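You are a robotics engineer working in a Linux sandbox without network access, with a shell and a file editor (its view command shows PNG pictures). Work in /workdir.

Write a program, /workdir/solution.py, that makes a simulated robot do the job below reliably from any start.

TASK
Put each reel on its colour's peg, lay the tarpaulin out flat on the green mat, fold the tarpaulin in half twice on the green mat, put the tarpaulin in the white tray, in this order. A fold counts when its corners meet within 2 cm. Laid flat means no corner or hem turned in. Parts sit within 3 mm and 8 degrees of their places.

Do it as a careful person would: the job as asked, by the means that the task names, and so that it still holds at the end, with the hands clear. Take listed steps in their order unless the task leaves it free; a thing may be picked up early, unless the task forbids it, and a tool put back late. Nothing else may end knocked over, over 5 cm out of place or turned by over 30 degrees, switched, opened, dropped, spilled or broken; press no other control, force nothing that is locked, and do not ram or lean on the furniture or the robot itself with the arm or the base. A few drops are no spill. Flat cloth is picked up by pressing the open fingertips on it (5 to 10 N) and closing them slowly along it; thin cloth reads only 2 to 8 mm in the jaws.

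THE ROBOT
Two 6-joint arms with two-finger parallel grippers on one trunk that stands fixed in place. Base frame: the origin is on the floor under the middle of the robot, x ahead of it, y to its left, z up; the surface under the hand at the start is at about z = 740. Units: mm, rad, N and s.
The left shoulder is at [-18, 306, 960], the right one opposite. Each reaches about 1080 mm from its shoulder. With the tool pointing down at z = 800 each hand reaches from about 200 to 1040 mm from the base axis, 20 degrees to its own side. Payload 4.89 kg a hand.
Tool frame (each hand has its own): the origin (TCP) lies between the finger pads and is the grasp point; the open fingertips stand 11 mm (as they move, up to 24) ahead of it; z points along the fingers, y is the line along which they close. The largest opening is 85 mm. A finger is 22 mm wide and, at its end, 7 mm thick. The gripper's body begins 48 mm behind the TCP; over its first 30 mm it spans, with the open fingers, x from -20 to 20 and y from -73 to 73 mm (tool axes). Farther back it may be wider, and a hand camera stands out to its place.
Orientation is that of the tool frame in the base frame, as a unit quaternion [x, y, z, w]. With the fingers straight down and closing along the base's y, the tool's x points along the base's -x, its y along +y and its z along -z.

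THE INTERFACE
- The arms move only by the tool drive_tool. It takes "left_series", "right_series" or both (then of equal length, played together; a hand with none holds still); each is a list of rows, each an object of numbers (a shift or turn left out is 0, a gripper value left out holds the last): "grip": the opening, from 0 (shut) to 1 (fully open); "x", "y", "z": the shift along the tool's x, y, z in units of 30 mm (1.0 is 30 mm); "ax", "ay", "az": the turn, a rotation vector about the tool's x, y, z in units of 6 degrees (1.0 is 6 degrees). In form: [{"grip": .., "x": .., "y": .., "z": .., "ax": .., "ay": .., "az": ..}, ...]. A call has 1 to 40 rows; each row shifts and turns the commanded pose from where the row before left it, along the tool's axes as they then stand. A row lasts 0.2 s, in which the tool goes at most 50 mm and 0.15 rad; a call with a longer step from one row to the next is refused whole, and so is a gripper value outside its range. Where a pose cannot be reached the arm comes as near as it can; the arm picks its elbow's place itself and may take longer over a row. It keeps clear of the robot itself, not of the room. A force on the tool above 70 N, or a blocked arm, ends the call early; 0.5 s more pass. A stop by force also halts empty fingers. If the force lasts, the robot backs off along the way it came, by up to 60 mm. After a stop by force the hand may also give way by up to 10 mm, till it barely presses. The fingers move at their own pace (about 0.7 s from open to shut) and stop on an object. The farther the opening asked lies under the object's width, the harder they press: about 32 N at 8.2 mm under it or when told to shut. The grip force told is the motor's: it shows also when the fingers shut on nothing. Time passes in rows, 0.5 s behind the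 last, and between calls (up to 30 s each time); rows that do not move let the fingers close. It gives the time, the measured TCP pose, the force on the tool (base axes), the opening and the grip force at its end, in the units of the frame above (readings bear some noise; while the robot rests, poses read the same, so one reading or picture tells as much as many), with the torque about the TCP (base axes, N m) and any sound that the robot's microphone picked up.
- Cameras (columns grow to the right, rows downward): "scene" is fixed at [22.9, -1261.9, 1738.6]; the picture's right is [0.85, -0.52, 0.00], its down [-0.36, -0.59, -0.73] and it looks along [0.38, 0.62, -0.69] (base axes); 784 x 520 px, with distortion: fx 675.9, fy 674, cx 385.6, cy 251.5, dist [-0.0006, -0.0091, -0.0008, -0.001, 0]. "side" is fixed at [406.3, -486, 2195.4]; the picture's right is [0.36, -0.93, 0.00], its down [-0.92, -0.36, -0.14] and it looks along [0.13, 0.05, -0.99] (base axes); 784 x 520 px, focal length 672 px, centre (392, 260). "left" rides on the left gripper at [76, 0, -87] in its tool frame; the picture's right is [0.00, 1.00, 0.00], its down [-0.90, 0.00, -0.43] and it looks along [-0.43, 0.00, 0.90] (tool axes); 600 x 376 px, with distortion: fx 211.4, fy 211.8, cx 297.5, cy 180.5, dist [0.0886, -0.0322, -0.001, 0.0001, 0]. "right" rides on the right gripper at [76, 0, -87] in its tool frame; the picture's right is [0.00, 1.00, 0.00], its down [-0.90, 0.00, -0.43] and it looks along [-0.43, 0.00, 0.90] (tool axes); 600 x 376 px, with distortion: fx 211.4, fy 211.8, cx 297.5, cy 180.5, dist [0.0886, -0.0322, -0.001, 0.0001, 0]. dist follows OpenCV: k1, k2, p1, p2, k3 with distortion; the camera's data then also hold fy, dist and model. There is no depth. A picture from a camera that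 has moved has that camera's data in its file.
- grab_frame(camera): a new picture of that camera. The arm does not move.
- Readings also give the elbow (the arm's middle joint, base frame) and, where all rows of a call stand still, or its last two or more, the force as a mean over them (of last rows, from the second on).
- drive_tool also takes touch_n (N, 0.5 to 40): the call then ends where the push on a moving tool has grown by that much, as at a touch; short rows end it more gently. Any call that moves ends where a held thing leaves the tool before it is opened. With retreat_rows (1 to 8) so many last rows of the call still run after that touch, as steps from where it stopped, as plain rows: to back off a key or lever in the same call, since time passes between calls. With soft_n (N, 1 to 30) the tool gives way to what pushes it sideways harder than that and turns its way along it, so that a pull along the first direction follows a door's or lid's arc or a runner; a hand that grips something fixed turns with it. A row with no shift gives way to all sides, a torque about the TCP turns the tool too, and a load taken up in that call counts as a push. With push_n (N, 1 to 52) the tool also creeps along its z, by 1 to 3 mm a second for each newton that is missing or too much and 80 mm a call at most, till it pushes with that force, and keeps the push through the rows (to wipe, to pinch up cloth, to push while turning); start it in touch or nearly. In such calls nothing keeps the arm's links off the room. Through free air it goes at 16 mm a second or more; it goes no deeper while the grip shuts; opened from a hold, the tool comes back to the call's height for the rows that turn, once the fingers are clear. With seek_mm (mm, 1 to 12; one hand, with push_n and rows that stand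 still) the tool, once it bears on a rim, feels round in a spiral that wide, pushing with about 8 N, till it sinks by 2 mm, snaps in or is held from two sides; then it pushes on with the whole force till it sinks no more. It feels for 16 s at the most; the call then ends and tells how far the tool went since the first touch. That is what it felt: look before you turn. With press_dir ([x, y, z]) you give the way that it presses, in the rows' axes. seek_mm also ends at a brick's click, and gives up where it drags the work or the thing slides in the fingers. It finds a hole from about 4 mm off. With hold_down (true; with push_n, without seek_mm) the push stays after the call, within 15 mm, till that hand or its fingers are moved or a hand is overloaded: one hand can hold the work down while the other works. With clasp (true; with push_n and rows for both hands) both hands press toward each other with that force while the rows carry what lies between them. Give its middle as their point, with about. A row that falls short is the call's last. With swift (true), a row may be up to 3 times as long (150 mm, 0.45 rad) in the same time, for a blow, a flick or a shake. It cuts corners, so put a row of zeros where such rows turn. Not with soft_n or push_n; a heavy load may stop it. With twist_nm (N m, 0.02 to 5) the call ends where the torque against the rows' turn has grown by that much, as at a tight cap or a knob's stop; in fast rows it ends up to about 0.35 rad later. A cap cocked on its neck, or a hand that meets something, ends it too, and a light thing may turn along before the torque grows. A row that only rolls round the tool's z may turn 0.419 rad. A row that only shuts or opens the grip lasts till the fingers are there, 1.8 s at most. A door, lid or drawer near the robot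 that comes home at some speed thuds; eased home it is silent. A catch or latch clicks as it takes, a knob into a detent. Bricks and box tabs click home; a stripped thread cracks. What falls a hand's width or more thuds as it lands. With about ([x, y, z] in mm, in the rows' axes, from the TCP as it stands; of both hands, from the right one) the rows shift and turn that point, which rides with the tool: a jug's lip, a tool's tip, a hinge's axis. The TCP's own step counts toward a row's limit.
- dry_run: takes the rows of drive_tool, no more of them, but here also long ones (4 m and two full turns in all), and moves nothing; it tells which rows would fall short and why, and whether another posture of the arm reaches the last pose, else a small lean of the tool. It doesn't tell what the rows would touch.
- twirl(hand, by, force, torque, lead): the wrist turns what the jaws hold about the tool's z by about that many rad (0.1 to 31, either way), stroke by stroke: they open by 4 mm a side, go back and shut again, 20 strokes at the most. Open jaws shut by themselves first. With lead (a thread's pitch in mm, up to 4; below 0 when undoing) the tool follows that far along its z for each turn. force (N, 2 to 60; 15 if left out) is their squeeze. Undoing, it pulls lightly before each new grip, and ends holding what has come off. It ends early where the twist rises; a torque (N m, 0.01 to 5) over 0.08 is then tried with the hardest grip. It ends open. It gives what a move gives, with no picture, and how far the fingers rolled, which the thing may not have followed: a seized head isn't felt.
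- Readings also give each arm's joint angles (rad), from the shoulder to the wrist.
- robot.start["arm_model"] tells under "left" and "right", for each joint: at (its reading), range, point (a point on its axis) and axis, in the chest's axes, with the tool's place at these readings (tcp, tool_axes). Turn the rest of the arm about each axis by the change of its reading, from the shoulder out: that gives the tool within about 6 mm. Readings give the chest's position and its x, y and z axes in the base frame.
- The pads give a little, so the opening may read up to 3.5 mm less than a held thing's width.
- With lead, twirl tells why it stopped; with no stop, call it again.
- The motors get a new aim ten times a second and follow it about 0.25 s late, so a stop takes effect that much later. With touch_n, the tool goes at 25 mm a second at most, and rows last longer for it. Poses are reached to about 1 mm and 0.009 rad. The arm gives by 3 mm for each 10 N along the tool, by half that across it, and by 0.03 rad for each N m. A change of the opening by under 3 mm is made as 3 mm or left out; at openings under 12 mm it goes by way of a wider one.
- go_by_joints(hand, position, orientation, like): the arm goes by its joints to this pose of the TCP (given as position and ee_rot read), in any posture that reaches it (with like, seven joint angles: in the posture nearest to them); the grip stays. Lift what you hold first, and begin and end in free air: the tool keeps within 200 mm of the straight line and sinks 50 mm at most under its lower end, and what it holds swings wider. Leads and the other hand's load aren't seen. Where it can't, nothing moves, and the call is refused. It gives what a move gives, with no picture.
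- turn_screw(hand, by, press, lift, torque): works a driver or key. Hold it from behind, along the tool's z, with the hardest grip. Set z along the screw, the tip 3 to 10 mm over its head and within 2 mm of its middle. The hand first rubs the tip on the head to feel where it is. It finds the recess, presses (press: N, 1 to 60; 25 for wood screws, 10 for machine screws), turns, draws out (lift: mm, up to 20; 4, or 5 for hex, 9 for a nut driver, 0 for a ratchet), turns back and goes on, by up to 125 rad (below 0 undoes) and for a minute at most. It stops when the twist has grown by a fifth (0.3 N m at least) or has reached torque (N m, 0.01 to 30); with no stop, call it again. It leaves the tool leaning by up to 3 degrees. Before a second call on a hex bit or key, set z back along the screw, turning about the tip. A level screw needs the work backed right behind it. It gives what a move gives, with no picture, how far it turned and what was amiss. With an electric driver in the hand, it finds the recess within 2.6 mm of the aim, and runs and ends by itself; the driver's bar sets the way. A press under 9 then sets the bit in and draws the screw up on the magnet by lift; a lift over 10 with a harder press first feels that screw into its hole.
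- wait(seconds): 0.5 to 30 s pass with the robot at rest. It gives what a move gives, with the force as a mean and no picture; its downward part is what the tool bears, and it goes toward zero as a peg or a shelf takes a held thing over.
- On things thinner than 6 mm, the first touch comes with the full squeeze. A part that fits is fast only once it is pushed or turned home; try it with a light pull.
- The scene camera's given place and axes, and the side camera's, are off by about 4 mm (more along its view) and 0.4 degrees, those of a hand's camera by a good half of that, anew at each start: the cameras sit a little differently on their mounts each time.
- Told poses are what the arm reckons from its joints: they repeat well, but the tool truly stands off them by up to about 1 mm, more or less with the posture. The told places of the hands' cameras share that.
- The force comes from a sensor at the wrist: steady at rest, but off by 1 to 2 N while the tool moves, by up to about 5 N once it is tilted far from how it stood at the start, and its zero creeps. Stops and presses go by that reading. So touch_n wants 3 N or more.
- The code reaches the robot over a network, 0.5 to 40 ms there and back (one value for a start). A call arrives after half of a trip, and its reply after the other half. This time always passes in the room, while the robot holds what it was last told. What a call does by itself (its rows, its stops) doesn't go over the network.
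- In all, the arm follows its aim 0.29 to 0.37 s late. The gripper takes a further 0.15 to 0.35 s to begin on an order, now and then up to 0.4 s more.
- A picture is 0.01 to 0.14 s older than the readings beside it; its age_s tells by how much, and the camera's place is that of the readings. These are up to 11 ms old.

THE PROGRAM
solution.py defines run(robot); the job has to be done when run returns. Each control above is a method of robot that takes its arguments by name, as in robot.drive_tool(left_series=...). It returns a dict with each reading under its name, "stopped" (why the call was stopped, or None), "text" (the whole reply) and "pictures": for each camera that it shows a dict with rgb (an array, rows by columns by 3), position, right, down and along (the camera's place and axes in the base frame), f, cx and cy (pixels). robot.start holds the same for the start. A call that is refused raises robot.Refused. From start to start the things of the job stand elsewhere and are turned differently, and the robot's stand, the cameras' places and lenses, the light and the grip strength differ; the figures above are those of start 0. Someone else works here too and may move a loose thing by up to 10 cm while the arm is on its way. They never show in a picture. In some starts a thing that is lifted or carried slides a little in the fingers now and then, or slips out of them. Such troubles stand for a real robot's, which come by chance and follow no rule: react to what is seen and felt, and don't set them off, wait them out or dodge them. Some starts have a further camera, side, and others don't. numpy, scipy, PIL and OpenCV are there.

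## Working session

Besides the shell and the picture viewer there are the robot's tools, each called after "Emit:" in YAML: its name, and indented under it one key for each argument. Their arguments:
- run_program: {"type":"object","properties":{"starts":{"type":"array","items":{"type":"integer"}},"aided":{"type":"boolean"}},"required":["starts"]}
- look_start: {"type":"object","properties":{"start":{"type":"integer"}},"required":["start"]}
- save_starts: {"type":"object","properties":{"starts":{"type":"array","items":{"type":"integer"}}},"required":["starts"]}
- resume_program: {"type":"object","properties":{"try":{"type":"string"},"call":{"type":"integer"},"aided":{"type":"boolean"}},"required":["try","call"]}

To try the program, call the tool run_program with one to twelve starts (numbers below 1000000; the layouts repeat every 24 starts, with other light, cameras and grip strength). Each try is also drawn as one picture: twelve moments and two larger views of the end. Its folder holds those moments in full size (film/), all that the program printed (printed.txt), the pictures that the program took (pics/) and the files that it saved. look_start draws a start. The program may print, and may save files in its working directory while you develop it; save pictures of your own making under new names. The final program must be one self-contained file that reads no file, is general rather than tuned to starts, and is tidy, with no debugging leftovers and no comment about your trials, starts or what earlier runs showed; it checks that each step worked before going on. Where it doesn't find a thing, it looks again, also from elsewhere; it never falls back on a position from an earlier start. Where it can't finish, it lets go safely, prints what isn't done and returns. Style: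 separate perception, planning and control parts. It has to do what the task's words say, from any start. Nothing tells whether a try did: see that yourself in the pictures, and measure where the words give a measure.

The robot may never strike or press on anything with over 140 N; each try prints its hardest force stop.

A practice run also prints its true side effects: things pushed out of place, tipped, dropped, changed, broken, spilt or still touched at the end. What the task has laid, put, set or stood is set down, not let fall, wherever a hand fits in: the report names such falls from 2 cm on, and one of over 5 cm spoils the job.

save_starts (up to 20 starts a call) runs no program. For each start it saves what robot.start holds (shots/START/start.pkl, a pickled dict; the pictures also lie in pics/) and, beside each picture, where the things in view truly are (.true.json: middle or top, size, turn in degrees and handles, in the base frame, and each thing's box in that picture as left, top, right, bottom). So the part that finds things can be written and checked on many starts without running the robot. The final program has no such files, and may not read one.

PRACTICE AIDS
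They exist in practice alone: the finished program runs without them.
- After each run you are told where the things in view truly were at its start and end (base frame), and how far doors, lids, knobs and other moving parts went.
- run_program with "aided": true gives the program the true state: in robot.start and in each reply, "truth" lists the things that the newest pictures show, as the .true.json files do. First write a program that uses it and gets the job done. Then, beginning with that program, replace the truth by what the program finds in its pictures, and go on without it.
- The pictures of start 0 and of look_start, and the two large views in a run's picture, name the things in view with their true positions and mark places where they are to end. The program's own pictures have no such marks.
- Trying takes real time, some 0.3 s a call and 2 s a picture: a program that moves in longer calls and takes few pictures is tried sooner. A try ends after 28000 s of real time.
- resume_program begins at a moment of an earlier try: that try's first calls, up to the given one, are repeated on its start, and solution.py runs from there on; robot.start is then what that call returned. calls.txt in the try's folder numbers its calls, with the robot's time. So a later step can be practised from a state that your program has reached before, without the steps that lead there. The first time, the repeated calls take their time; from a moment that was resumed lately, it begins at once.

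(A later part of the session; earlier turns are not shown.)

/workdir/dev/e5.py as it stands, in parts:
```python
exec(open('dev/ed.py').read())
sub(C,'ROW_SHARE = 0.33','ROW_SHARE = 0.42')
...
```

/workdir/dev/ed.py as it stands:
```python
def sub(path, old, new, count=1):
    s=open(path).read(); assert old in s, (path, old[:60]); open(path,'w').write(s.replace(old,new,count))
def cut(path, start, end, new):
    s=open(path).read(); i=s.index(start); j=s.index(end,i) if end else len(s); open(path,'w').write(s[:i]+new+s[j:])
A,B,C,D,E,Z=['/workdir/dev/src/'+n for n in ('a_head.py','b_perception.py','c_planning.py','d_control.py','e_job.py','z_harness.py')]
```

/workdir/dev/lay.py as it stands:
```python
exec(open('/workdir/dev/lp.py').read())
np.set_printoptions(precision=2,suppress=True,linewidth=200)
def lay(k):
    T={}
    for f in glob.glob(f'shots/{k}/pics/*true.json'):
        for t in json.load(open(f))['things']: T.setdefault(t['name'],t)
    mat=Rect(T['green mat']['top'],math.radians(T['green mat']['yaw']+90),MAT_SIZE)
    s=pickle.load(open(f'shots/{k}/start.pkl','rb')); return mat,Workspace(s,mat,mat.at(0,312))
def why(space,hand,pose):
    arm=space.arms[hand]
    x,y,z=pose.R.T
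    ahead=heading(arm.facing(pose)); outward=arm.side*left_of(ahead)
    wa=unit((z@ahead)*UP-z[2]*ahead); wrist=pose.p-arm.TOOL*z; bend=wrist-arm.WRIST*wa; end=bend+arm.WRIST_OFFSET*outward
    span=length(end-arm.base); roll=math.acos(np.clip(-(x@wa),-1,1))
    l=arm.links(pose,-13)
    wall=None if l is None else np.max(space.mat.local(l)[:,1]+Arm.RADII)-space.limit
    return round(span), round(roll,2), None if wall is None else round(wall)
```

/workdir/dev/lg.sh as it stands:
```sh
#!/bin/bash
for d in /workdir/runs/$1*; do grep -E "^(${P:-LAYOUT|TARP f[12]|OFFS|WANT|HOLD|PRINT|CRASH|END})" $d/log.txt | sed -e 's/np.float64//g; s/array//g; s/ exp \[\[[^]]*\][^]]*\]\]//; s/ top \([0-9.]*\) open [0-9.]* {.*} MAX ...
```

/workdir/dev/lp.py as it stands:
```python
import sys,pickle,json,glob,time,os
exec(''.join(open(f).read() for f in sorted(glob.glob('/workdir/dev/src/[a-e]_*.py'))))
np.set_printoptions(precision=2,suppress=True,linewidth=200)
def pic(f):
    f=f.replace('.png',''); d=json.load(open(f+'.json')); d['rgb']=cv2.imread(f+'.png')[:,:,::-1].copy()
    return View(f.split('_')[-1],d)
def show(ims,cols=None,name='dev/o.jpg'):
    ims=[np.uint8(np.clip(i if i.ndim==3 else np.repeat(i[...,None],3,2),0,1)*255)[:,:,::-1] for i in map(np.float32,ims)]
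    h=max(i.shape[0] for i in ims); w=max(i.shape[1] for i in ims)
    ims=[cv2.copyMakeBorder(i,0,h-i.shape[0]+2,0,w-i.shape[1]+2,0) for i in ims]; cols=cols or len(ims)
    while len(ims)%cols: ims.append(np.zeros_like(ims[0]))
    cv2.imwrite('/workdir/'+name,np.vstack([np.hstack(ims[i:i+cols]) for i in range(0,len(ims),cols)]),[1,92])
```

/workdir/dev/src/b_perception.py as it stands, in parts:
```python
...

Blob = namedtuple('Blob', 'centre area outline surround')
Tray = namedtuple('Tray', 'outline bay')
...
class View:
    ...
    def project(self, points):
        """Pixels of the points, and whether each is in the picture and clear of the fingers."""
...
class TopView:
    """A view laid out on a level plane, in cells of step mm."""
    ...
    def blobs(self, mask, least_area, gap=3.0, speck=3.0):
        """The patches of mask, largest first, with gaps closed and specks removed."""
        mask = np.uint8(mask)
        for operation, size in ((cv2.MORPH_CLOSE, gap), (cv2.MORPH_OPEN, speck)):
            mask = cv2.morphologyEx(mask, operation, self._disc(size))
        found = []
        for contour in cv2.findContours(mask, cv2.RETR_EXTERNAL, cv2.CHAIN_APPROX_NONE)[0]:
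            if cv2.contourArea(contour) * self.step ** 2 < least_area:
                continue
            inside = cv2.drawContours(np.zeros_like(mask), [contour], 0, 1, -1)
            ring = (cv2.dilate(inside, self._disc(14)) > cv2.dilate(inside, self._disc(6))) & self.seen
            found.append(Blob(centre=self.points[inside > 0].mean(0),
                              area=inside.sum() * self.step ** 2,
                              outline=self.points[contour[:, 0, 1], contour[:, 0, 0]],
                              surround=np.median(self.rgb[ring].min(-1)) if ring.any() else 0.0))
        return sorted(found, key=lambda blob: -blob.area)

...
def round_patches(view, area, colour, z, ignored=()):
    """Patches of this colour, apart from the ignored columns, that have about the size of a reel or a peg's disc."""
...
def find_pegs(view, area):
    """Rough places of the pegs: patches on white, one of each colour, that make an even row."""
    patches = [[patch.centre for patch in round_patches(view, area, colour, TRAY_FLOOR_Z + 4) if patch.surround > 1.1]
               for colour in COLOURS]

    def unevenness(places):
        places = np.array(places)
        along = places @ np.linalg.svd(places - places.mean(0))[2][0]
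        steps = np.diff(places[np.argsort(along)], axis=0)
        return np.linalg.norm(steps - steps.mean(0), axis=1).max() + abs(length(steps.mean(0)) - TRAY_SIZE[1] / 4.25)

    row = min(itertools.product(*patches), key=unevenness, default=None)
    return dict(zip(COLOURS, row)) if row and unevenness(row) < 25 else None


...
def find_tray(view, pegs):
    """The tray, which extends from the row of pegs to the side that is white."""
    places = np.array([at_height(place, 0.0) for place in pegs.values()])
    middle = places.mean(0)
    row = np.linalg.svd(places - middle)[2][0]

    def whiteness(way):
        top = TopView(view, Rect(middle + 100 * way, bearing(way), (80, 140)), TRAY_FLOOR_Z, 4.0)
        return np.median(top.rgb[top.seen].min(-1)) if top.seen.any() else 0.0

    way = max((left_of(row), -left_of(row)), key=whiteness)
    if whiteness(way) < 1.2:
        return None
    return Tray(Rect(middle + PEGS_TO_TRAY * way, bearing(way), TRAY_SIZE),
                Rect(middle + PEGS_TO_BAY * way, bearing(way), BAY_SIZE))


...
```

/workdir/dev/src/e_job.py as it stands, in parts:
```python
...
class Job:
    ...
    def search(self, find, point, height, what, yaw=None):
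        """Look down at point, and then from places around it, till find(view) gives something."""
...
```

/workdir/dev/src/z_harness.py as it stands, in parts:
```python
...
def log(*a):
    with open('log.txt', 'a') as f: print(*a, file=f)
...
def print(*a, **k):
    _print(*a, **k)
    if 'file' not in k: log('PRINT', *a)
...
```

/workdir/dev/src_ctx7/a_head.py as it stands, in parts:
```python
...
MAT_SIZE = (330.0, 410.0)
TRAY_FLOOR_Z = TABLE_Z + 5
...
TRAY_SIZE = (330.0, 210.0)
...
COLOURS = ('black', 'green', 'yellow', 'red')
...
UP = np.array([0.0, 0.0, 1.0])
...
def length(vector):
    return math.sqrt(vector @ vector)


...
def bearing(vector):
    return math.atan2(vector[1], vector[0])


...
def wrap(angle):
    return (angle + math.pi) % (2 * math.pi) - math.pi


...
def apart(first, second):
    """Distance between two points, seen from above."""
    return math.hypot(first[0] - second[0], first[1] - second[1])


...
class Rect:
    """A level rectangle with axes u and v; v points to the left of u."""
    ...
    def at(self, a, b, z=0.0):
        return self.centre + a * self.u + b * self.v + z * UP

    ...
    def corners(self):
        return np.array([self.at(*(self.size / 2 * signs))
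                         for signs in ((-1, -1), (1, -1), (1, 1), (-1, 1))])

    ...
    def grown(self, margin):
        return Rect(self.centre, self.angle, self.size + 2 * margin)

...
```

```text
truly, at the start (base frame, mm): red strap reel middle [573.0, 73.0, 755.0], turned 102.0 degrees; yellow strap reel middle [522.0, 12.0, 755.0], turned -11.0 degrees; green strap reel middle [492.0, 238.0, 755.0], turned -25.0 degrees; black strap reel middle [655.0, 44.0, 755.0], turned -24.0 degrees; tarpaulin middle [563.0, 463.0, 741.0], its own corners [[750.0, 596.0, 731.0], [396.0, 599.0, 744.0], [381.0, 337.0, 745.0], [739.0, 331.0, 743.0]], 100% lying open; green mat top [560.0, 140.0, 742.0], turned -90.0 degrees; white tray top [603.0, -195.0, 745.0], turned -90.0 degrees; white tray middle [565.0, -195.0, 758.0], turned -90.0 degrees; bearing packet middle [590.0, -355.0, 749.0], turned -96.0 degrees; spare servo middle [482.0, -355.0, 750.0], turned -82.0 degrees; spares box left back ear middle [652.0, -437.0, 741.0], turned to 0.0 degrees (shut 90.0, open 0.0); spares box left side middle [564.0, -437.0, 741.0], turned to -0.0 degrees (shut 90.0, open 0.0); spares box left lid wing middle [742.0, -447.0, 741.0], turned to 0.0 degrees (shut 90.0, open 0.0); spares box left front ear middle [475.0, -437.0, 741.0], turned to -0.0 degrees (shut 90.0, open 0.0)
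truly, at the end (base frame, mm): red strap reel middle [440.0, -122.0, 758.0], turned 103.0 degrees; yellow strap reel middle [440.0, -171.0, 758.0], turned -11.0 degrees; green strap reel middle [440.0, -220.0, 758.0], turned -24.0 degrees; black strap reel middle [440.0, -269.0, 758.0], turned -23.0 degrees; tarpaulin middle [597.0, -194.0, 752.0], its own corners [[541.0, -104.0, 748.0], [540.0, -112.0, 747.0], [544.0, -104.0, 748.0], [550.0, -108.0, 746.0]], 25% lying open; green mat top [560.0, 140.0, 742.0], turned -90.0 degrees; white tray top [603.0, -195.0, 745.0], turned -90.0 degrees; spares box left front ear middle [475.0, -437.0, 741.0], turned to -0.0 degrees (shut 90.0, open 0.0); spares box front wall middle [475.0, -550.0, 741.0], turned to -0.0 degrees (shut 90.0, open 0.0); spare servo middle [482.0, -355.0, 750.0], turned -82.0 degrees; spares box wall top middle [445.0, -550.0, 741.0], turned to -0.0 degrees (shut 90.0, open 0.0); spares box inner wall middle [416.0, -550.0, 741.0], turned to -0.0 degrees (shut 90.0, open 0.0); spares box left side middle [564.0, -437.0, 741.0], turned to -0.0 degrees (shut 90.0, open 0.0); spares box middle [564.0, -550.0, 741.0], turned -90.0 degrees; bearing packet middle [590.0, -355.0, 749.0], turned -96.0 degrees; spares box left back ear middle [652.0, -437.0, 741.0], turned to 0.0 degrees (shut 90.0, open 0.0)
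truly, parts that move: spares box left back ear turns from 90 (shut) to 0 (open) degrees: 0 at the start, 0 to 0 on the way, 0 at the end; spares box left side turns from 90 (shut) to 0 (open) degrees: -0 at the start, -0 to -0 on the way, -0 at the end; spares box left lid wing turns from 90 (shut) to 0 (open) degrees: 0 at the start, 0 to 0 on the way, 0 at the end; spares box left front ear turns from 90 (shut) to 0 (open) degrees: -0 at the start, -0 to -0 on the way, -0 at the end; spares box inner wall turns from 90 (shut) to 0 (open) degrees: -0 at the start, -0 to -0 on the way, -0 at the end; spares box wall top turns from 90 (shut) to 0 (open) degrees: -0 at the start, -0 to -0 on the way, -0 at the end; spares box front wall turns from 90 (shut) to 0 (open) degrees: -0 at the start, -0 to -0 on the way, -0 at the end; spares box right front ear turns from 90 (shut) to 0 (open) degrees: -0 at the start, -0 to -0 on the way, -0 at the end
Done.

start 983: the program ran to its end; ended at 304 s after 164 calls; force stops 0; side effects: none; picture: runs/040_start983/film.png
truly, at the start (base frame, mm): red strap reel middle [778.0, 66.0, 755.0], turned -133.0 degrees; yellow strap reel middle [866.0, 92.0, 755.0], turned 13.0 degrees; green strap reel middle [810.0, 181.0, 755.0], turned 76.0 degrees; black strap reel middle [829.0, 263.0, 755.0], turned 41.0 degrees; tarpaulin middle [824.0, 571.0, 741.0], its own corners [[1013.0, 699.0, 754.0], [662.0, 697.0, 740.0], [637.0, 450.0, 744.0], [998.0, 434.0, 742.0]], 100% lying open; green mat top [810.0, 240.0, 742.0], turned -90.0 degrees; white tray top [853.0, -95.0, 745.0], turned -90.0 degrees; spare servo middle [732.0, -255.0, 750.0], turned -82.0 degrees; white tray middle [815.0, -95.0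, 758.0], turned -90.0 degrees; spares box left front ear middle [725.0, -337.0, 741.0], turned to -0.0 degrees (shut 90.0, open 0.0); bearing packet middle [840.0, -255.0, 749.0], turned -96.0 degrees; spares box left side middle [814.0, -337.0, 741.0], turned to -0.0 degrees (shut 90.0, open 0.0); spares box inner wall middle [666.0, -450.0, 741.0], turned to -0.0 degrees (shut 90.0, open 0.0); spares box wall top middle [695.0, -450.0, 741.0], turned to -0.0 degrees (shut 90.0, open 0.0)
truly, at the end (base frame, mm): red strap reel middle [690.0, -22.0, 758.0], turned -133.0 degrees; yellow strap reel middle [690.0, -70.0, 758.0], turned 13.0 degrees; green strap reel middle [690.0, -119.0, 758.0], turned 76.0 degrees; black strap reel middle [690.0, -169.0, 758.0], turned 41.0 degrees; tarpaulin middle [850.0, -92.0, 753.0], its own corners [[792.0, -5.0, 752.0], [793.0, -13.0, 751.0], [795.0, -4.0, 747.0], [801.0, -8.0, 747.0]], 25% lying open; green mat top [810.0, 240.0, 742.0], turned -90.0 degrees; white tray top [853.0, -95.0, 745.0], turned -90.0 degrees; spare servo middle [732.0, -255.0, 750.0], turned -82.0 degrees; spares box inner wall middle [666.0, -450.0, 741.0], turned to -0.0 degrees (shut 90.0, open 0.0); spares box left front ear middle [725.0, -337.0, 741.0], turned to -0.0 degrees (shut 90.0, open 0.0); spares box wall top middle [695.0, -450.0, 741.0], turned to -0.0 degrees (shut 90.0, open 0.0); spares box front wall middle [725.0, -450.0, 741.0], turned to -0.0 degrees (shut 90.0, open 0.0)
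truly, parts that move: spares box left front ear turns from 90 (shut) to 0 (open) degrees: -0 at the start, -0 to -0 on the way, -0 at the end; spares box left side turns from 90 (shut) to 0 (open) degrees: -0 at the start, -0 to -0 on the way, -0 at the end; spares box inner wall turns from 90 (shut) to 0 (open) degrees: -0 at the start, -0 to -0 on the way, -0 at the end; spares box wall top turns from 90 (shut) to 0 (open) degrees: -0 at the start, -0 to -0 on the way, -0 at the end; spares box front wall turns from 90 (shut) to 0 (open) degrees: -0 at the start, -0 to -0 on the way, -0 at the end; spares box left back ear turns from 90 (shut) to 0 (open) degrees: 0 at the start, 0 to 0 on the way, 0 at the end; spares box left lid wing turns from 90 (shut) to 0 (open) degrees: 0 at the start, 0 to 0 on the way, 0 at the end; spares box back wall turns from 90 (shut) to 0 (open) degrees: -0 at the start, -0 to -0 on the way, -0 at the end
Done.
```

```bash
cd /workdir; tail -32 runs/040_start973/log.txt | sed 's/array//g' | cut -c1-170; ls runs/040_start973/pics/*.png | tail -7; cat dev/mont.py
```

```text
  #128 t230.6 r645 1 rows {} ('l', [667.1, 176.4, 778.1], [0.2, 0.9, 2.1], 19.7) ('r', [686.4, 44.3, 780.9], [0.3, 0.4, 0.2], 19.7) 
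  #129 t232.4 r651 6 rows {} ('l', [680.6, 178.6, 846.4], [-0.3, 0.7, 0.7], 19.7) ('r', [700.0, 46.0, 845.9], [-0.4, 0.8, 0.3], 19.7) 
  #130 t236.2 r655 12 rows {} ('r', [393.3, -178.6, 1042.3], [-0.1, 0.5, 0.1], 85.2) 
  #131 t239.2 r659 12 rows {} ('l', [650.4, 103.5, 925.4], [0.0, 0.9, 0.1], 85.2) 
  #132 grab left
SHEET 2 [[637.8 107.5] 5.0 [135.1 186. ]] exp [[625.6 103. ] 8.3 [137.3 173.1]] [[579, 6], [711, 24], [699, 205], [563, 195]]
SLIDE {'left': (([637.8, 107.5]), ([637.8, 107.5]))} [[637.8 107.5] 185.0 [135.1 186. ]]
  #133 t242.3 r663 12 rows {} ('l', [637.6, 107.1, 828.1], [-0.4, 1.4, 0.6], 42.5) 
  #134 t243.5 r666 3 rows {} ('l', [638.2, 107.1, 771.7], [-0.1, 1.2, 0.4], 42.5) 
  #135 t244.9 r672 4 rows {'push_n': 5.0} ('l', [638.4, 107.0, 767.5], [-1.3, 1.6, 5.8], 42.5) 
PRESS 42.0 5.0 {'l': (([-1.3,  1.6,  5.8]), ([  -8., -141.,  -21.]), np.float64(3.2), 4)}
  #136 t252.3 r710 34 rows {'push_n': 5.0} ('l', [638.0, 107.9, 767.7], [-0.4, 0.6, 5.3], 42.0) 
  #137 t253.5 r713 3 rows {} ('l', [637.5, 108.1, 823.9], [-0.6, 0.5, 0.0], 42.5) 
  #138 t256.5 r716 12 rows {} ('l', [665.4, 106.9, 914.1], [-0.4, 1.4, 0.5], 85.2) 
  #139 grab left
SHEET 2 [[638.4 105.2] -177.4 [137.2 181.1]] exp [[637.8 107.5] 185.0 [135.1 186. ]] [[700, 199], [568, 193], [572, 12], [714, 17]]
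  #140 t258.9 r720 9 rows {} ('r', [470.7, -409.3, 1039.8], [-0.4, 0.7, 0.5], 85.2) 
  #141 t261.4 r722 9 rows {} ('l', [604.3, -142.0, 994.8], [-0.3, 1.1, 0.0], 85.2) 
  #142 grab left
  #143 t262.7 r725 3 rows {} ('l', [544.9, -102.2, 1045.6], [-0.7, -0.2, -0.1], 85.2) 
  #144 grab left
  #145 t264.3 r728 4 rows {} ('l', [643.6, -180.9, 1045.9], [-0.8, 1.1, 0.3], 85.2) 
  #146 grab left
  #147 t265.6 r731 3 rows {} ('l', [573.2, -239.4, 1093.3], [0.0, 0.8, 0.6], 85.2) 
  #148 grab left
  #149 t267.2 r734 4 rows {} ('l', [485.0, -142.5, 1096.0], [-1.5, 1.3, 0.4], 85.2) 
  #150 grab left
PRINT Stopped: the tray was not found.
PRINT Not done: the tarpaulin in the tray.
  #151 t269.8 r739 9 rows {} ('l', [308.4, 93.5, 1041.2], [-0.3, 0.2, 1.2], 85.2) 
  #152 t271.4 r741 1 rows {} ('r', [469.7, -409.3, 1039.7], [-0.2, 0.2, 0.5], 85.2) 
END 23:34:19 271.4
runs/040_start973/pics/164_left.png
runs/040_start973/pics/173_left.png
runs/040_start973/pics/176_left.png
runs/040_start973/pics/178_left.png
runs/040_start973/pics/180_left.png
runs/040_start973/pics/182_left.png
runs/040_start973/pics/184_left.png
#!/usr/bin/env python3
import sys,glob,os,cv2,numpy as np
# mont.py run cols width idx... (indices into the sorted picture list, negative from the end)
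d=glob.glob(f'/workdir/runs/{sys.argv[1]}*')[0]; cols=int(sys.argv[2]); w=int(sys.argv[3])
fs=sorted(glob.glob(d+'/pics/*.png'),key=lambda f:int(os.path.basename(f).split('_')[0]))
ims=[]
for i in sys.argv[4:]:
    f=next((g for g in fs if int(os.path.basename(g).split('_')[0])==int(i[1:])),None) if i[0]=='n' else fs[int(i)]; im=cv2.imread(f)
    if os.environ.get('C'): x,y,a,b=map(int,os.environ['C'].split(',')); im=im[y:b,x:a]
    h=ims[0].shape[0] if ims else int(w*im.shape[0]/im.shape[1])
    im=cv2.resize(im,(w,h),interpolation=cv2.INTER_CUBIC); cv2.putText(im,os.path.basename(f)[:-4],(4,14),0,0.45,(0,0,255),1); ims.append(im)
while len(ims)%cols: ims.append(ims[0]*0)
cv2.imwrite('/workdir/dev/o.jpg',np.vstack([np.hstack(ims[i:i+cols]) for i in range(0,len(ims),cols)]),[1,90])
```

```bash
cd /workdir; python3 dev/mont.py 040_start973 2 600 n176 n178; cat > /tmp/t.py <<'EOF'
exec(open('/workdir/dev/lay.py').read())
for n in (176,178,180,182,184):
    v=pic(f'runs/040_start973/pics/{n}_left')
    area=Rect((595,-145),0.0,(600,500))
    print(n,round(v.mat_brightness,2),round(v.mat_greenness,2))
    for c in COLOURS:
        print('  ',c,[(p.centre[:2].round(),round(p.area),round(float(p.surround),2)) for p in round_patches(v,area,c,TRAY_FLOOR_Z+4)])
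    p=find_pegs(v,area); print(p is not None, p and find_tray(v,p) is not None)
EOF
python3 /tmp/t.py | sed 's/array//g'
```

```text
176 0.38 0.26
   black [(([ 538., -218.]), 994, 1.23), (([ 538., -218.]), 891, 1.2), (([ 538., -219.]), 990, 1.23), (([ 538., -218.]), 868, 1.2)]
   green [(([ 538., -169.]), 839, 1.24), (([ 538., -169.]), 920, 1.26), (([ 539., -169.]), 817, 1.25), (([ 538., -169.]), 904, 1.26)]
   yellow [(([ 538., -120.]), 929, 1.21), (([ 538., -120.]), 904, 1.2)]
   red [(([538., -70.]), 970, 1.05), (([539., -70.]), 974, 1.05)]
False None
178 0.36 0.26
   black [(([ 538., -219.]), 1096, 1.19), (([ 538., -218.]), 940, 1.17), (([ 538., -219.]), 1084, 1.2), (([ 538., -218.]), 927, 1.16)]
   green [(([ 539., -169.]), 866, 1.21), (([ 538., -169.]), 983, 1.23), (([ 538., -169.]), 842, 1.2), (([ 538., -169.]), 970, 1.23)]
   yellow [(([ 539., -120.]), 952, 1.16), (([ 539., -120.]), 936, 1.15)]
   red [(([538., -70.]), 914, 1.07), (([538., -70.]), 889, 1.07)]
False None
180 0.41 0.25
   black [(([ 539., -218.]), 920, 1.25), (([ 539., -218.]), 824, 1.23), (([ 539., -218.]), 904, 1.25), (([ 539., -218.]), 801, 1.21)]
   green [(([ 539., -169.]), 855, 1.25), (([ 539., -169.]), 952, 1.27), (([ 539., -169.]), 860, 1.25), (([ 539., -169.]), 932, 1.26)]
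   yellow [(([ 538., -120.]), 938, 1.22), (([ 538., -120.]), 929, 1.22)]
   red [(([538., -70.]), 1022, 1.09), (([538., -70.]), 1015, 1.09)]
False None
182 0.38 0.25
   black [(([ 537., -218.]), 889, 1.24), (([ 537., -218.]), 806, 1.21), (([ 537., -219.]), 866, 1.23), (([ 537., -218.]), 788, 1.19)]
   green [(([ 538., -169.]), 866, 1.21), (([ 538., -169.]), 968, 1.23), (([ 538., -169.]), 850, 1.21), (([ 538., -169.]), 961, 1.23)]
   yellow [(([ 539., -119.]), 1004, 1.17), (([ 539., -119.]), 999, 1.17)]
   red [(([539., -69.]), 1096, 1.05), (([539., -69.]), 1073, 1.03)]
False None
184 0.39 0.26
   black [(([ 538., -218.]), 1069, 1.16), (([ 538., -218.]), 909, 1.12), (([ 538., -218.]), 1048, 1.15), (([320., -67.]), 1179, 0.41), (([ 538., -218.]), 902, 1.12)]
   green [(([ 539., -169.]), 839, 1.12), (([ 539., -168.]), 994, 1.17), (([ 539., -168.]), 812, 1.11), (([ 539., -168.]), 963, 1.17)]
   yellow [(([ 540., -119.]), 986, 1.09), (([ 540., -119.]), 981, 1.1)]
   red [(([539., -69.]), 997, 1.06), (([539., -70.]), 983, 1.06)]
False None
```

View /workdir/dev/o.jpg

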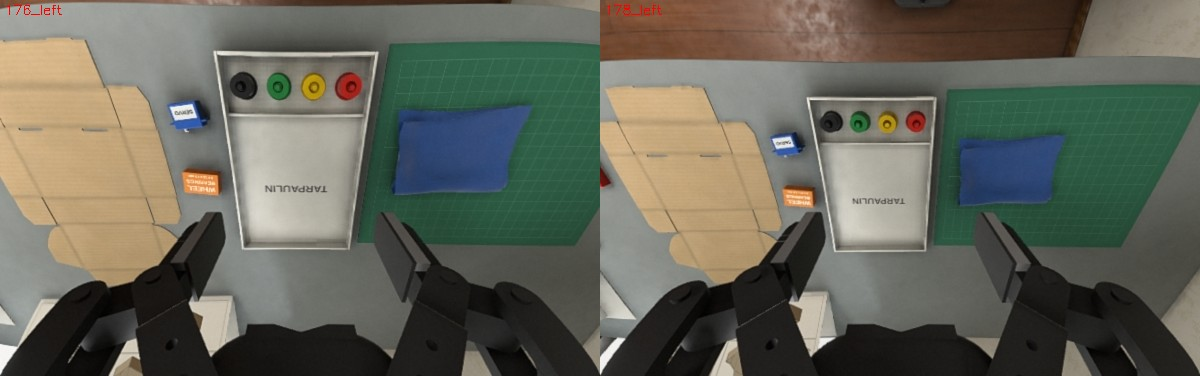

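```bash
cd /workdir; cat > dev/t26.py <<'EOF'
exec(open('/workdir/dev/lay.py').read())
import re
from multiprocessing import Pool
def one(d):
    L=open(d+'/log.txt').read()
    m=re.search(r'tray \[\[\s*([-\d.]+)\s+([-\d.]+)\s*\] ([-\d.]+)',L)
    if not m: return d,[]
    tray=Rect((float(m[1]),float(m[2])),math.radians(float(m[3])),TRAY_SIZE); out=[]
    for f in sorted(glob.glob(d+'/pics/*_[lr]*.png')):
        if f.split('/')[-1].startswith('000'): continue
        v=pic(f)
        if v.position[2]<1060 or not v.project(tray.corners()+745*UP)[1].all(): continue
        area=tray.grown(200); sur=[];oth=[0]
        for c,b in zip(COLOURS,(-74,-24.7,24.7,74)):
            ps=round_patches(v,area,c,TRAY_FLOOR_Z+4)
            own=[p.surround for p in ps if apart(p.centre,tray.at(-125,b))<20]
            oth+=[p.surround for p in ps if apart(p.centre,tray.at(-125,b))>=20]
            sur.append(max(own,default=0))
        w=[]
        for way in (tray.u,-tray.u):
            top=TopView(v,Rect(tray.at(-125,0)+100*way,bearing(way),(80,140)),TRAY_FLOOR_Z,4.0)
            w.append(np.median(top.rgb[top.seen].min(-1)) if top.seen.any() else 0)
        out.append((min(sur),max(oth),*w))
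    return d,np.array(out)
with Pool(4) as p:
    for d,o in p.map(one,sorted(glob.glob('runs/03[478]*')+glob.glob('runs/040*'))):
        if len(o): print(d[5:],len(o),'sur',np.sort(o[:,0])[:3],'oth %.2f white %.2f back %.2f'%(o[:,1].max(),o[:,2].min(),o[:,3].max()))
EOF
nproc; time python3 dev/t26.py
```

```text
2
034_start0 2 sur [1.19 1.76] oth 0.69 white 2.06 back 1.14
034_start10 3 sur [1.32 1.34 1.93] oth 0.54 white 2.27 back 1.17
034_start11 2 sur [1.27 1.86] oth 0.78 white 2.28 back 1.14
034_start13 2 sur [1.44 2.  ] oth 0.81 white 2.51 back 1.40
034_start19 3 sur [1.27 1.32 2.09] oth 0.57 white 2.62 back 1.33
034_start6 2 sur [1.22 1.71] oth 0.67 white 2.22 back 1.17
037_start241 2 sur [1.24 1.91] oth 0.63 white 2.16 back 1.30
037_start242 28 sur [1.32 1.36 1.36] oth 0.69 white 2.11 back 1.21
037_start244 3 sur [0.86 0.91 1.43] oth 0.78 white 2.03 back 0.99
037_start245 3 sur [1.08 1.26 1.8 ] oth 0.59 white 1.94 back 1.10
037_start247 2 sur [1.24 1.72] oth 0.69 white 2.38 back 1.32
037_start248 2 sur [0.97 1.81] oth 0.57 white 2.36 back 1.45
037_start249 3 sur [1.13 1.3  1.79] oth 0.85 white 2.20 back 1.31
037_start263 5 sur [1.07 1.1  1.26] oth 0.87 white 1.97 back 1.13
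038_start242 8 sur [1.13 1.13 1.13] oth 0.88 white 2.12 back 1.21
038_start243 2 sur [1.29 1.9 ] oth 0.62 white 2.35 back 1.25
038_start245 2 sur [1.26 1.74] oth 0.60 white 2.36 back 1.08
038_start252 3 sur [1.2  1.25 1.93] oth 0.59 white 2.36 back 1.18
038_start254 2 sur [1.1  1.77] oth 0.76 white 2.32 back 1.26
038_start255 2 sur [1.16 1.72] oth 0.57 white 2.22 back 1.13
038_start256 2 sur [1.37 1.96] oth 0.64 white 2.26 back 1.43
038_start258 2 sur [1.34 1.83] oth 0.62 white 2.21 back 1.22
038_start260 2 sur [1.18 1.66] oth 0.81 white 2.33 back 1.20
038_start261 2 sur [1.24 1.87] oth 0.62 white 2.38 back 1.22
038_start262 2 sur [1.27 1.93] oth 0.43 white 2.33 back 1.21
038_start263 3 sur [1.23 1.3  1.72] oth 0.66 white 2.14 back 1.13
040_start962 2 sur [0.91 1.57] oth 0.68 white 2.19 back 1.07
040_start963 5 sur [1.14 1.15 1.16] oth 0.67 white 2.14 back 1.21
040_start965 2 sur [1.09 1.51] oth 0.60 white 2.20 back 1.14
040_start966 2 sur [1.2  1.66] oth 0.65 white 2.17 back 1.16
040_start968 2 sur [1.27 2.07] oth 0.55 white 2.40 back 1.39
040_start969 3 sur [1.08 1.44 1.75] oth 0.67 white 1.97 back 1.25
040_start970 5 sur [1.12 1.16 1.21] oth 0.53 white 2.03 back 1.23
040_start971 2 sur [1.29 2.07] oth 0.57 white 2.40 back 1.22
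040_start973 2 sur [1.32 1.93] oth 0.53 white 2.29 back 1.39
040_start977 2 sur [1.39 1.74] oth 0.66 white 2.46 back 1.19
040_start979 3 sur [1.18 1.18 1.78] oth 0.55 white 2.42 back 1.37
040_start983 2 sur [1.28 1.93] oth 0.65 white 2.38 back 1.37
real	0m23.866s
user	0m43.378s
sys	0m2.969s
```

```bash
cd /workdir; cat > /tmp/e.py <<'EOF'
exec(open('dev/ed.py').read())
sub(B,"'centre area outline surround'","'centre area outline'")
cut(B,"            inside = cv2.drawContours(","        return sorted(found, key=lambda blob","""            inside = cv2.drawContours(np.zeros_like(mask), [contour], 0, 1, -1) > 0
            found.append(Blob(centre=self.points[inside].mean(0), area=inside.sum() * self.step ** 2,
                              outline=self.points[contour[:, 0, 1], contour[:, 0, 0]]))
""")
sub(B,'''    """Rough places of the pegs: patches on white, one of each colour, that make an even row."""
    patches = [[patch.centre for patch in round_patches(view, area, colour, TRAY_FLOOR_Z + 4) if patch.surround > 1.1]
               for colour in COLOURS]
''','''    """Rough places of the pegs: round patches, one of each colour, that make an even row."""
    patches = [[patch.centre for patch in round_patches(view, area, colour, TRAY_FLOOR_Z + 4)] for colour in COLOURS]
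''')
sub(B,"if whiteness(way) < 1.2:","if whiteness(way) < 1.55:")
EOF
python3 /tmp/e.py; cat > dev/t26.py <<'EOF'
exec(open('/workdir/dev/lay.py').read())
import re
from multiprocessing import Pool
def one(d):
    L=open(d+'/log.txt').read()
    m=re.search(r'tray \[\[\s*([-\d.]+)\s+([-\d.]+)\s*\] ([-\d.]+)',L)
    if not m: return d,[]
    tray=Rect((float(m[1]),float(m[2])),math.radians(float(m[3])),TRAY_SIZE); out=[]
    for f in sorted(glob.glob(d+'/pics/*_[lr]*.png')):
        if f.split('/')[-1].startswith('000'): continue
        v=pic(f)
        if v.position[2]<1060: continue
        vis=v.project(np.array([tray.at(-125,b,745) for b in (-95,95)]+[tray.at(0,0,745)]))[1].all()
        t=time.time()
        p=find_pegs(v,Rect(tray.at(-5,335),tray.angle,MAT_SIZE).grown(330)); tr=p and find_tray(v,p)
        out.append(('v' if vis else 'h')+('-' if not tr else '%.0f/%.1f'%(apart(tr.outline.centre,tray.centre),math.degrees(wrap(tr.outline.angle-tray.angle)))) + ('!%.0fs'%(time.time()-t) if time.time()-t>2 else ''))
    return d,out
with Pool(2) as p:
    for d,o in p.map(one,sorted(glob.glob('runs/03[478]*')+glob.glob('runs/040*'))):
        print(d[9:],*o[:9])
EOF
time python3 dev/t26.py; for s in 969 963; do grep -B14 -A3 'fingers missed' runs/040_start$s/log.txt | sed 's/array//g' | cut -c1-150; done
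```

```text
start0 v0/-0.1 h- v12/0.6 v10/0.2 v10/0.6 v9/0.3 v9/0.4 v4/0.4
start10 v0/-0.0 v4/-0.8 h- v12/-0.2 v12/-0.7 v12/-0.6 v8/-0.3 v2/-0.0
start11 v1/0.1 h- v10/0.3 v6/0.3 v10/-0.0 v6/0.3 v4/0.2
start13 v0/0.0 h- v12/-0.0 v11/0.0 v10/0.1 v6/0.4 v3/0.2
start19 v0/-0.0 h- v12/-0.5 v11/-0.6 v11/-0.6 v8/-0.5 v3/-0.1
start6 v0/0.0 h- v12/-0.3 v8/-0.4 v9/-0.5 v8/-0.4 v8/-0.3 v8/-0.4 v8/-0.4
start241 v0/0.1 h- v11/0.3 v11/0.4 v12/0.6 v8/0.1 v2/0.6
start242 v1/0.1 v0/-0.0 v2/0.1 v1/0.0 v3/0.1 v3/0.1 v0/0.0 v1/0.1 v2/0.1
start244 v1/0.0 v7/-0.5 h- v15/-0.0 v11/-0.9 v14/-0.5 v11/-0.2 v2/-0.3 v1/0.1
start245 v0/-0.0 h- v12/-0.2 v12/-0.3 v7/-0.7 v5/-0.1 v12/-0.2 v7/-0.4 v10/-0.2
start247 v0/0.1 h- v10/0.7 v9/-0.1 v8/0.2 v7/0.1 v1/0.0
start248 v0/0.0 h- v14/-0.7 v14/-0.8 v14/-0.8 v7/-0.7 v3/-0.3
start249 v0/0.0 v4/-0.9 h- v14/-0.4 v15/-0.6 v13/-0.5 v13/-0.7 v9/-0.6 v-
start263 v0/0.1 v2/0.3 h- v13/-0.3 v10/-0.1 v7/0.5 v6/0.4 v14/-0.9 v9/0.3
start242 v0/0.1 v2/0.9 v2/1.1 v2/0.8 v2/0.3 v2/1.0 v2/0.6 v2/0.9
start243 v0/-0.0 h- v11/0.1 v10/0.1 v8/-0.1 v10/0.1 v8/0.2 v8/0.0 v8/0.2
start245 v0/-0.0 h- v12/-0.1 v7/-0.3 v10/-0.2 v7/0.0 v1/0.1
start252 v0/0.1 h- v11/-0.0 v7/-0.2 v9/-0.3 v7/-0.1 v2/0.0
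start254 v0/-0.1 h- v13/-0.2 v13/-0.3 v14/-0.8 v9/-0.8 v3/-0.2
start255 v0/0.2 h- v12/-0.0 v8/-0.0 v11/-0.4 v7/0.0 v2/0.0
start256 v0/0.0 h- v10/-0.0 v10/-0.2 v10/-0.0 v6/-0.0 v2/0.1
start258 v0/0.1 h- v12/-0.6 v9/-0.2 v10/-0.4 v7/-0.2 v2/0.2
start260 v1/-0.2 h- v14/-0.2 v12/-0.6 v13/-0.7 v10/-0.4 v3/-0.2
start261 v0/-0.0 h- v11/-0.3 v9/-0.2 v11/-0.3 v6/-0.0 v1/0.1
start262 v0/-0.0 h- v10/-0.3 v12/-0.8 v10/-0.7 v7/-0.3 v3/-0.2
start263 v0/0.1 h- v11/-0.1 v11/0.0 v6/0.6 v5/0.2 v14/-0.4 v12/-0.3 v9/-0.3
start962 v0/-0.1 h- v13/-0.3 v8/0.2 v11/0.4 v9/0.0 v1/0.2
start963 v0/-0.1 v6/-0.7 v5/-0.7 v5/-0.9 h- v9/-0.1 v6/0.1 v9/-0.1 v6/0.2
start965 v0/0.1 h- v12/0.0 v6/0.2 v8/0.4 v7/0.4 v1/0.1
start966 v0/-0.1 h- v11/-0.2 v8/-0.2 v10/-0.5 v8/-0.1 v3/-0.1
start968 v0/-0.0 h- v11/-0.2 v11/-0.4 v11/-0.5 v8/-0.4 v3/-0.0
start969 v0/0.0 v1/0.1 h- v11/-0.5 v12/-0.4 v12/-0.7 v13/-0.6 v12/-0.7 v11/-0.6
start970 v0/-0.0 v2/-0.7 v5/-1.0 v4/-1.1 h- v11/-0.2 v10/-0.5 v9/-0.3 v7/-0.1
start971 v0/-0.1 h- v14/-0.2 v8/-0.6 v11/-0.5 v6/-0.2 v4/-0.1
start973 v0/0.1 h20/-9.4 v9/-0.0 v10/-0.3 v9/-0.3 v5/0.1 v2/0.0 v2/0.1 v1/0.4
start977 v0/0.0 h- v13/-0.3 v7/0.1 v12/-0.2 v9/-0.1 v1/-0.0
start979 v1/0.1 h- v13/-0.2 v13/-0.5 v13/-0.4 v9/-0.4 v3/0.1
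start983 v0/0.0 h- v11/-0.1 v7/-0.1 v10/-0.4 v7/0.0 v2/0.1
  #17 t31.7 r44 12 rows {} ('l', [593.3, -199.2, 833.5], [0.0, -0.2, 0.0], 85.1) 
  #18 grab left
  #19 t34.8 r49 12 rows {} ('l', [513.9, -125.3, 833.8], [-0.1, -0.5, 0.2], 85.1) 
  #20 grab left
CALIB left [ 0.1  1.7 -4.7  1.  -2.4  0.7] {'black': ([ 590.2, -267.9]), 'green': ([ 590.1, -218.9]), 'yellow': ([ 590. , -169.9]), 'red': ([ 589.9, -
SURVEY mat [[707. 137.] 0.0 [330. 410.]] limit 412 bay [[ 752.  -193.3] 0.1 [240. 198.]] tray [[ 714.  -193.4] 0.1 [330. 210.]] {'red': ([660.4,  20.8
  #21 t42.8 r59 36 rows {} ('l', [765.0, 72.1, 827.2], [-0.7, -0.5, 0.1], 85.1) 
  #22 grab left
TAKE left [767.9  -2.6 771. ] 90.0 true []
  #23 t44.0 r61 2 rows {} ('l', [767.7, -3.3, 818.3], [-0.1, -0.3, 0.4], 50.4) 
  #24 t46.5 r63 4 rows {'touch_n': 8} ('l', [767.9, -2.4, 771.2], [-0.2, -0.2, 0.5], 50.4) 
  #25 t47.9 r65 1 rows {} ('l', [768.0, -2.3, 771.2], [-0.3, -0.5, 0.2], 21.2) 
  #26 t49.4 r67 1 rows {} ('l', [768.0, -2.3, 771.2], [-0.6, -0.3, 0.6], 50.4) 
  #27 t50.6 r68 3 rows {} ('l', [767.9, -2.9, 818.4], [-0.4, -0.2, -0.3], 50.4) 
PRINT The black reel: the fingers missed it.
  #28 t53.6 r70 12 rows {} ('l', [694.1, 6.2, 1125.0], [-0.3, -0.1, 0.1], 85.1) 
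  #29 grab left
  #30 t56.9 r75 12 rows {} ('l', [827.7, 141.3, 825.8], [-0.6, -0.6, 1.1], 85.1) 
  #79 t132.2 r229 3 rows {} ('l', [655.6, 98.4, 817.5], [-0.4, -0.5, 0.4], 28.5) 
  #80 t133.9 r232 4 rows {} ('l', [589.4, 54.1, 818.3], [-0.2, 0.3, 0.3], 17.6) STOP stopped in row 4 (left hand): the held thing left the tool; the c
PRINT The red reel: stopped in row 4 (left hand): the held thing left the tool; the commanded pose is now the measured one.
  #81 t134.8 r233 1 rows {} ('l', [589.4, 54.2, 828.2], [0.0, 0.2, -0.1], 21.1) ('r', [454.7, -308.6, 1039.9], [0.1, -0.2, -0.3], 85.1) 
  #82 t137.8 r236 12 rows {} ('l', [692.7, 103.2, 1124.7], [-0.4, 0.0, -0.6], 85.1) 
  #83 grab left
  #84 t140.9 r241 12 rows {} ('l', [586.3, 140.4, 826.0], [0.1, -0.2, 0.0], 84.8) 
  #85 grab left
TAKE left [589.   65.7 771. ] 90.0 true []
  #86 t142.1 r244 2 rows {} ('l', [589.9, 64.9, 817.9], [-0.6, 0.1, 0.2], 49.9) 
  #87 t144.6 r247 4 rows {'touch_n': 8} ('l', [589.2, 66.2, 771.1], [-0.4, -0.2, 0.6], 49.9) 
  #88 t145.9 r248 1 rows {} ('l', [589.2, 66.2, 771.1], [-0.5, 0.4, 0.5], 21.1) 
  #89 t147.3 r251 1 rows {} ('l', [589.2, 66.2, 771.1], [-0.4, 0.1, 0.4], 49.9) 
  #90 t148.6 r253 3 rows {} ('l', [588.3, 65.9, 818.1], [0.1, 0.2, 0.1], 49.9) 
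PRINT The red reel: the fingers missed it.
  #91 t151.8 r256 12 rows {} ('l', [693.1, 102.2, 1125.2], [0.3, 0.2, -0.1], 85.1) 
  #92 grab left
  #93 t154.9 r261 12 rows {} ('l', [660.3, 166.7, 826.7], [-0.1, 0.3, 0.3], 85.1) 
real	1m41.077s
user	3m2.222s
sys	0m16.684s
```

```bash
cd /workdir; cat > /tmp/t.py <<'EOF'
exec(open('/workdir/dev/lay.py').read())
import re
def un(places):
    places=np.array(places); along = places @ np.linalg.svd(places - places.mean(0))[2][0]
    steps = np.diff(places[np.argsort(along)], axis=0)
    return np.linalg.norm(steps - steps.mean(0), axis=1).max() + abs(length(steps.mean(0)) - TRAY_SIZE[1] / 4.25)
for d in ['runs/037_start249','runs/040_start973','runs/040_start970','runs/037_start244','runs/034_start0','runs/040_start963']:
    L=open(d+'/log.txt').read()
    m=re.search(r'tray \[\[\s*([-\d.]+)\s+([-\d.]+)\s*\] ([-\d.]+)',L)
    tray=Rect((float(m[1]),float(m[2])),math.radians(float(m[3])),TRAY_SIZE); out=[]
    for f in sorted(glob.glob(d+'/pics/*_[lr]*.png')):
        if f.split('/')[-1].startswith('000'): continue
        v=pic(f)
        if v.position[2]<1060: continue
        p=find_pegs(v,Rect(tray.at(-5,335),tray.angle,MAT_SIZE).grown(330))
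        out.append(f[-12:-9]+':'+('%.0f'%un(list(p.values())) if p else '-'))
    print(d,*out)
EOF
python3 /tmp/t.py
```

```text
runs/037_start249 003:1 049:8 102:- 111:4 121:4 141:4 150:3 160:4 187:- 190:2
runs/040_start973 003:1 098:21 108:2 127:2 137:2 147:1 176:0 178:0 180:1 182:1 184:1
runs/040_start970 002:0 055:6 086:4 098:4 132:- 142:2 161:2 169:2 179:1 206:0
runs/037_start244 003:0 090:4 109:- 117:6 138:11 147:6 157:4 184:1 186:1 188:1
runs/034_start0 04_:1 95_:- 04_:3 26_:3 37_:3 47_:1 55_:1 78_:1
runs/040_start963 004:1 092:3 104:3 114:3 133:- 143:2 162:2 170:2 180:2 207:1
```

```bash
cd /workdir; cat > /tmp/e.py <<'EOF'
exec(open('dev/ed.py').read())
sub(B,"unevenness(row) < 25","unevenness(row) < 15")
EOF
python3 /tmp/e.py; ls -d runs/*start0 | tr '\n' ' '; for r in 031 032 033 034 035 036; do [ -d runs/${r}_start0 ] && P='LAYOUT|TARP (f[12]|carry)|HOLD|PRINT' dev/lg.sh ${r}_start0 170; done; cat dev/xlib.py
```

```text
runs/013_start0 runs/014_start0 runs/015_start0 runs/016_start0 runs/027_start0 runs/034_start0 runs/035_start0 runs/036_start0 LAYOUT 0 {} 21:03:56
TARP f1 [[772,-479,746],[765,-475,746],[574,-290,746],[572,-299,743]] top 758.0 MAX 9.7
TARP f1 [[459,-413,746],[466,-418,746],[640,-617,746],[643,-609,743]] top 757.0 MAX 9.1
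TARP f1 [[340,-407,736],[346,-411,739],[545,-588,746],[547,-580,743]] top 758.0 MAX 8.8
TARP f1 [[339,-407,730],[345,-410,734],[542,-587,746],[544,-579,743]] top 758.0 MAX 8.8
HOLD True {'right': ([ 0.,-0.])} open [85.2,2.4]
TARP f2 [[526,-589,743],[531,-547,746],[541,-587,745],[543,-578,743]] top 764.0 MAX 42.4
TARP f2 [[581,-368,743],[574,-410,746],[566,-370,745],[564,-378,743]] top 764.0 MAX 42.7
TARP f2 [[481,-273,730],[470,-310,745],[466,-277,722],[466,-286,721]] top 763.0 MAX 41.4
HOLD True {'right': ([40.,-0.])} open [85.2,9.6]
TARP f2 [[543,-686,746],[495,-686,761],[531,-694,760],[518,-692,773]] top 794.0 MAX 50.3
PRINT Stopped: it does not lie neatly folded in the tray.
PRINT Not done: the tarpaulin in the tray.
LAYOUT 0 {} 21:46:05
TARP f1 [[459,-413,746],[466,-418,746],[640,-617,746],[643,-609,743]] top 757.0 MAX 9.1
TARP f1 [[340,-408,737],[346,-412,740],[545,-590,746],[547,-581,743]] top 758.0 MAX 9.7
TARP f1 [[338,-408,731],[344,-412,736],[542,-588,746],[544,-580,743]] top 758.0 MAX 8.8
HOLD True {'right': ([-30. , -0.1])} open [85.2,2.4]
TARP carry [[536,-581,770],[534,-579,766],[543,-590,746],[545,-581,743]] top 779.0 MAX 28.5
TARP f2 [[539,-590,748],[539,-587,746],[543,-590,745],[544,-581,743]] top 778.0 MAX 11.4
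TARP f2 [[603,-390,748],[601,-394,746],[600,-390,745],[597,-397,743]] top 775.0 MAX 10.5
TARP f2 [[470,-276,739],[468,-280,739],[467,-276,736],[466,-286,733]] top 774.0 MAX 12.3
HOLD True {'right': ([30.,-0.])} open [85.2,4.3]
TARP carry [[535,-697,767],[525,-680,769],[527,-682,773],[514,-676,774]] top 787.0 MAX 30.5
TARP f2 [[545,-713,747],[531,-688,748],[534,-691,750],[520,-683,757]] top 791.0 MAX 40.3
LAYOUT 0 {'FOLD_ASIDE': 45.0,'LONE_ASIDE': 20.0} 21:57:48
TARP f1 [[459,-413,746],[466,-418,746],[640,-617,746],[643,-609,743]] top 757.0 MAX 9.1
TARP f1 [[340,-408,735],[346,-411,739],[546,-587,746],[548,-579,743]] top 758.0 MAX 8.8
HOLD False {'right': ([-45. , -0.1])} open [85.2,0.0]
PRINT The fingers did not hold the whole hem.
TARP f1 [[340,-407,730],[346,-411,735],[544,-586,746],[546,-578,743]] top 758.0 MAX 8.8
HOLD True {'right': ([-45. , -0.1])} open [85.2,77.3]
TARP carry [[340,-407,730],[346,-411,735],[544,-586,746],[546,-578,743]] top 758.0 MAX 8.8

# ---- resume helpers
import re as _re, os as _os, json as _json
def _nums(s): return [float(x) for x in _re.findall(r'-?\d+\.?\d*(?:e-?\d+)?', s)]
def run(robot):
    n = int(_os.path.basename(_os.getcwd())[:3]); k = int(_os.getcwd().split('start')[1])
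    P = dict(DEFAULTS); P.update(PARAMS.get(n, {})); globals()['P'] = P
    log('LAYOUT', k % 24, PARAMS.get(n, {}), _time.strftime('%H:%M:%S'))
    R = _Robot(robot)
    job = Job(R)
    start = _pk.load(open(f'/workdir/shots/{k}/start.pkl', 'rb'))
    for l in open(f'/workdir/runs/{PARENT}_start{k}/log.txt'):
        if l.startswith('CALIB') and 'None' not in l: job.rig.mounts[l.split()[1]] = np.array(_nums(l[:l.index('{')]))
        if l.startswith('SURVEY'):
            x = _nums(l); mat = Rect(x[:2], math.radians(x[2]), MAT_SIZE)
            job.space = job.rig.space = Workspace(start, mat, mat.at(0, x[5] - 100))
            job.tray = Tray(Rect(x[11:13], math.radians(x[13]), TRAY_SIZE), Rect(x[6:8], math.radians(x[8]), BAY_SIZE))
        if l.startswith('SHEET 1') and job.sheet is None:
            x = _nums(l); c = np.array([[x[11 + 2 * i], x[12 + 2 * i], 0] for i in range(4)])
            job.sheet = Sheet(Rect(x[1:3], math.radians(x[3]), x[4:6]), c, c)
    job.hands = job.space.hands_near(job.space.mat.centre)
    job.folds_done = 1; job.open_side = -job.sheet.rect.u; job.lower_shift = 10 * job.space.mat.u; globals().update(P)
    try: experiment(job)
    except Exception: log('CRASH', _tb.format_exc()); _print('CRASH')
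    log('END', _time.strftime('%H:%M:%S'), R.clock)
def snap(job, tag, cams=('scene',)):
    for c in cams: job.rig.view(c)
    _tarp(job.rig.robot, tag)
def true_corners(job):
    return np.array([at_height(c, 0) for c in job.rig.robot.thing('tarpaulin')['own_corners']], float)
```

```bash
cd /workdir; ls runs/035_start0/pics/*.png | xargs -n1 basename | tr '\n' ' '; python3 dev/mont.py 035_start0 3 520 -9 -8 -7 -6 -5 -4 -3 -2 -1; grep -v '^  #' runs/034_start0/log.txt | sed 's/array//g; s/np.float64//g' | grep -E 'SHEET|PINCH|SLIDE|SHIFT' | cut -c1-220
```

```text
138_right.png 140_right.png 142_right.png 150_right.png 158_right.png 168_scene.png 172_right.png 180_right.png 182_right.png 190_right.png 199_scene.png 203_right.png SLIDE {'right': (([ 916.3, -396. ]), ([ 458.5, -451.3]))} [[ 633.1 -419.4] -45.0 [270. 360.]]
SHEET 0 [[ 630.3 -421. ] -43.9 [268.  357.4]] exp [[ 633.1 -419.4] -45.0 [270. 360.]] [[413, -457], [604, -646], [847, -385], [658, -196]]
PINCH True {'left': (([ 534.2, -329.2]), -44, ([ 2., -2.]), 2.9, ([ 3.3, -2.7,  2.7])), 'right': (([ 712.7, -499.6]), -44, ([0., 0.]), 2.4, ([0.3, 0.2, 0.3]))} dir -133.7 [-93.7 122. ]
SHEET 1 [[ 608.5 -448. ] -134.1 [179.6 274.8]] exp [[ 586.4 -453.2] -133.7 [178.7 270.8]] [[574, -290], [443, -418], [646, -605], [771, -480]]
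SHIFT [ 8.4 -8.4  0. ] [0.7 0.7 0. ]
SLIDE {'right': (([ 608.5, -448. ]), ([ 618.6, -458.1]))} [[ 618.6 -458.1] 45.9 [179.6 274.8]]
SHEET 1 [[ 620.4 -457.6] 40.6 [181.5 273.3]] exp [[ 618.6 -458.1] 45.9 [179.6 274.8]] [[639, -617], [784, -502], [598, -299], [460, -412]]
SLIDE {'right': (([ 577., -407.]), ([ 453.9, -386.5]))} [[ 502.3 -432.4] -43.5 [273.3 181.5]]
SHEET 1 [[ 506.1 -433.1] -42.5 [272.8 178. ]] exp [[ 502.3 -432.4] -43.5 [273.3 181.5]] [[343, -405], [544, -588], [674, -457], [463, -282]]
SLIDE {'right': (([ 456.7, -388. ]), ([ 454.1, -386.3]))} [[ 502.6 -432. ] -43.3 [273.3 177.9]]
SHEET 1 [[ 505.1 -432.8] -42.8 [267.9 176.2]] exp [[ 502.6 -432. ] -43.3 [273.3 177.9]] [[345, -404], [540, -586], [671, -457], [464, -285]]
SHEET 2 [[ 550.6 -478.2] -43.0 [126.6 189.9]] exp [[ 540.9 -481.9] -40.3 [136.6 168.3]] [[435, -506], [531, -583], [668, -453], [569, -370]]
SLIDE {'right': (([ 550.6, -478.2]), ([ 550.6, -478.2]))} [[ 550.6 -478.2] 137.0 [126.6 189.9]]
SHEET 2 [[ 553.1 -475.1] 133.7 [130.  193.5]] exp [[ 550.6 -478.2] 137.0 [126.6 189.9]] [[669, -455], [580, -365], [433, -495], [530, -586]]
SLIDE {'right': (([ 553.1, -475.1]), ([ 451. , -377.4]))} [[ 451.  -377.4] -44.3 [130.  193.5]]
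SHEET 2 [[ 456.7 -379.8] -44.4 [120.3 187.7]] exp [[ 451.  -377.4] -44.3 [130.  193.5]] [[345, -403], [434, -488], [568, -353], [479, -276]]
SHEET 2 [[ 459.3 -684.4] -41.2 [125.7 111.2]] exp [[ 429.1 -704.8] -44.8 [130.  187.5]] [[345, -693], [485, -743], [541, -691], [466, -610]]
```

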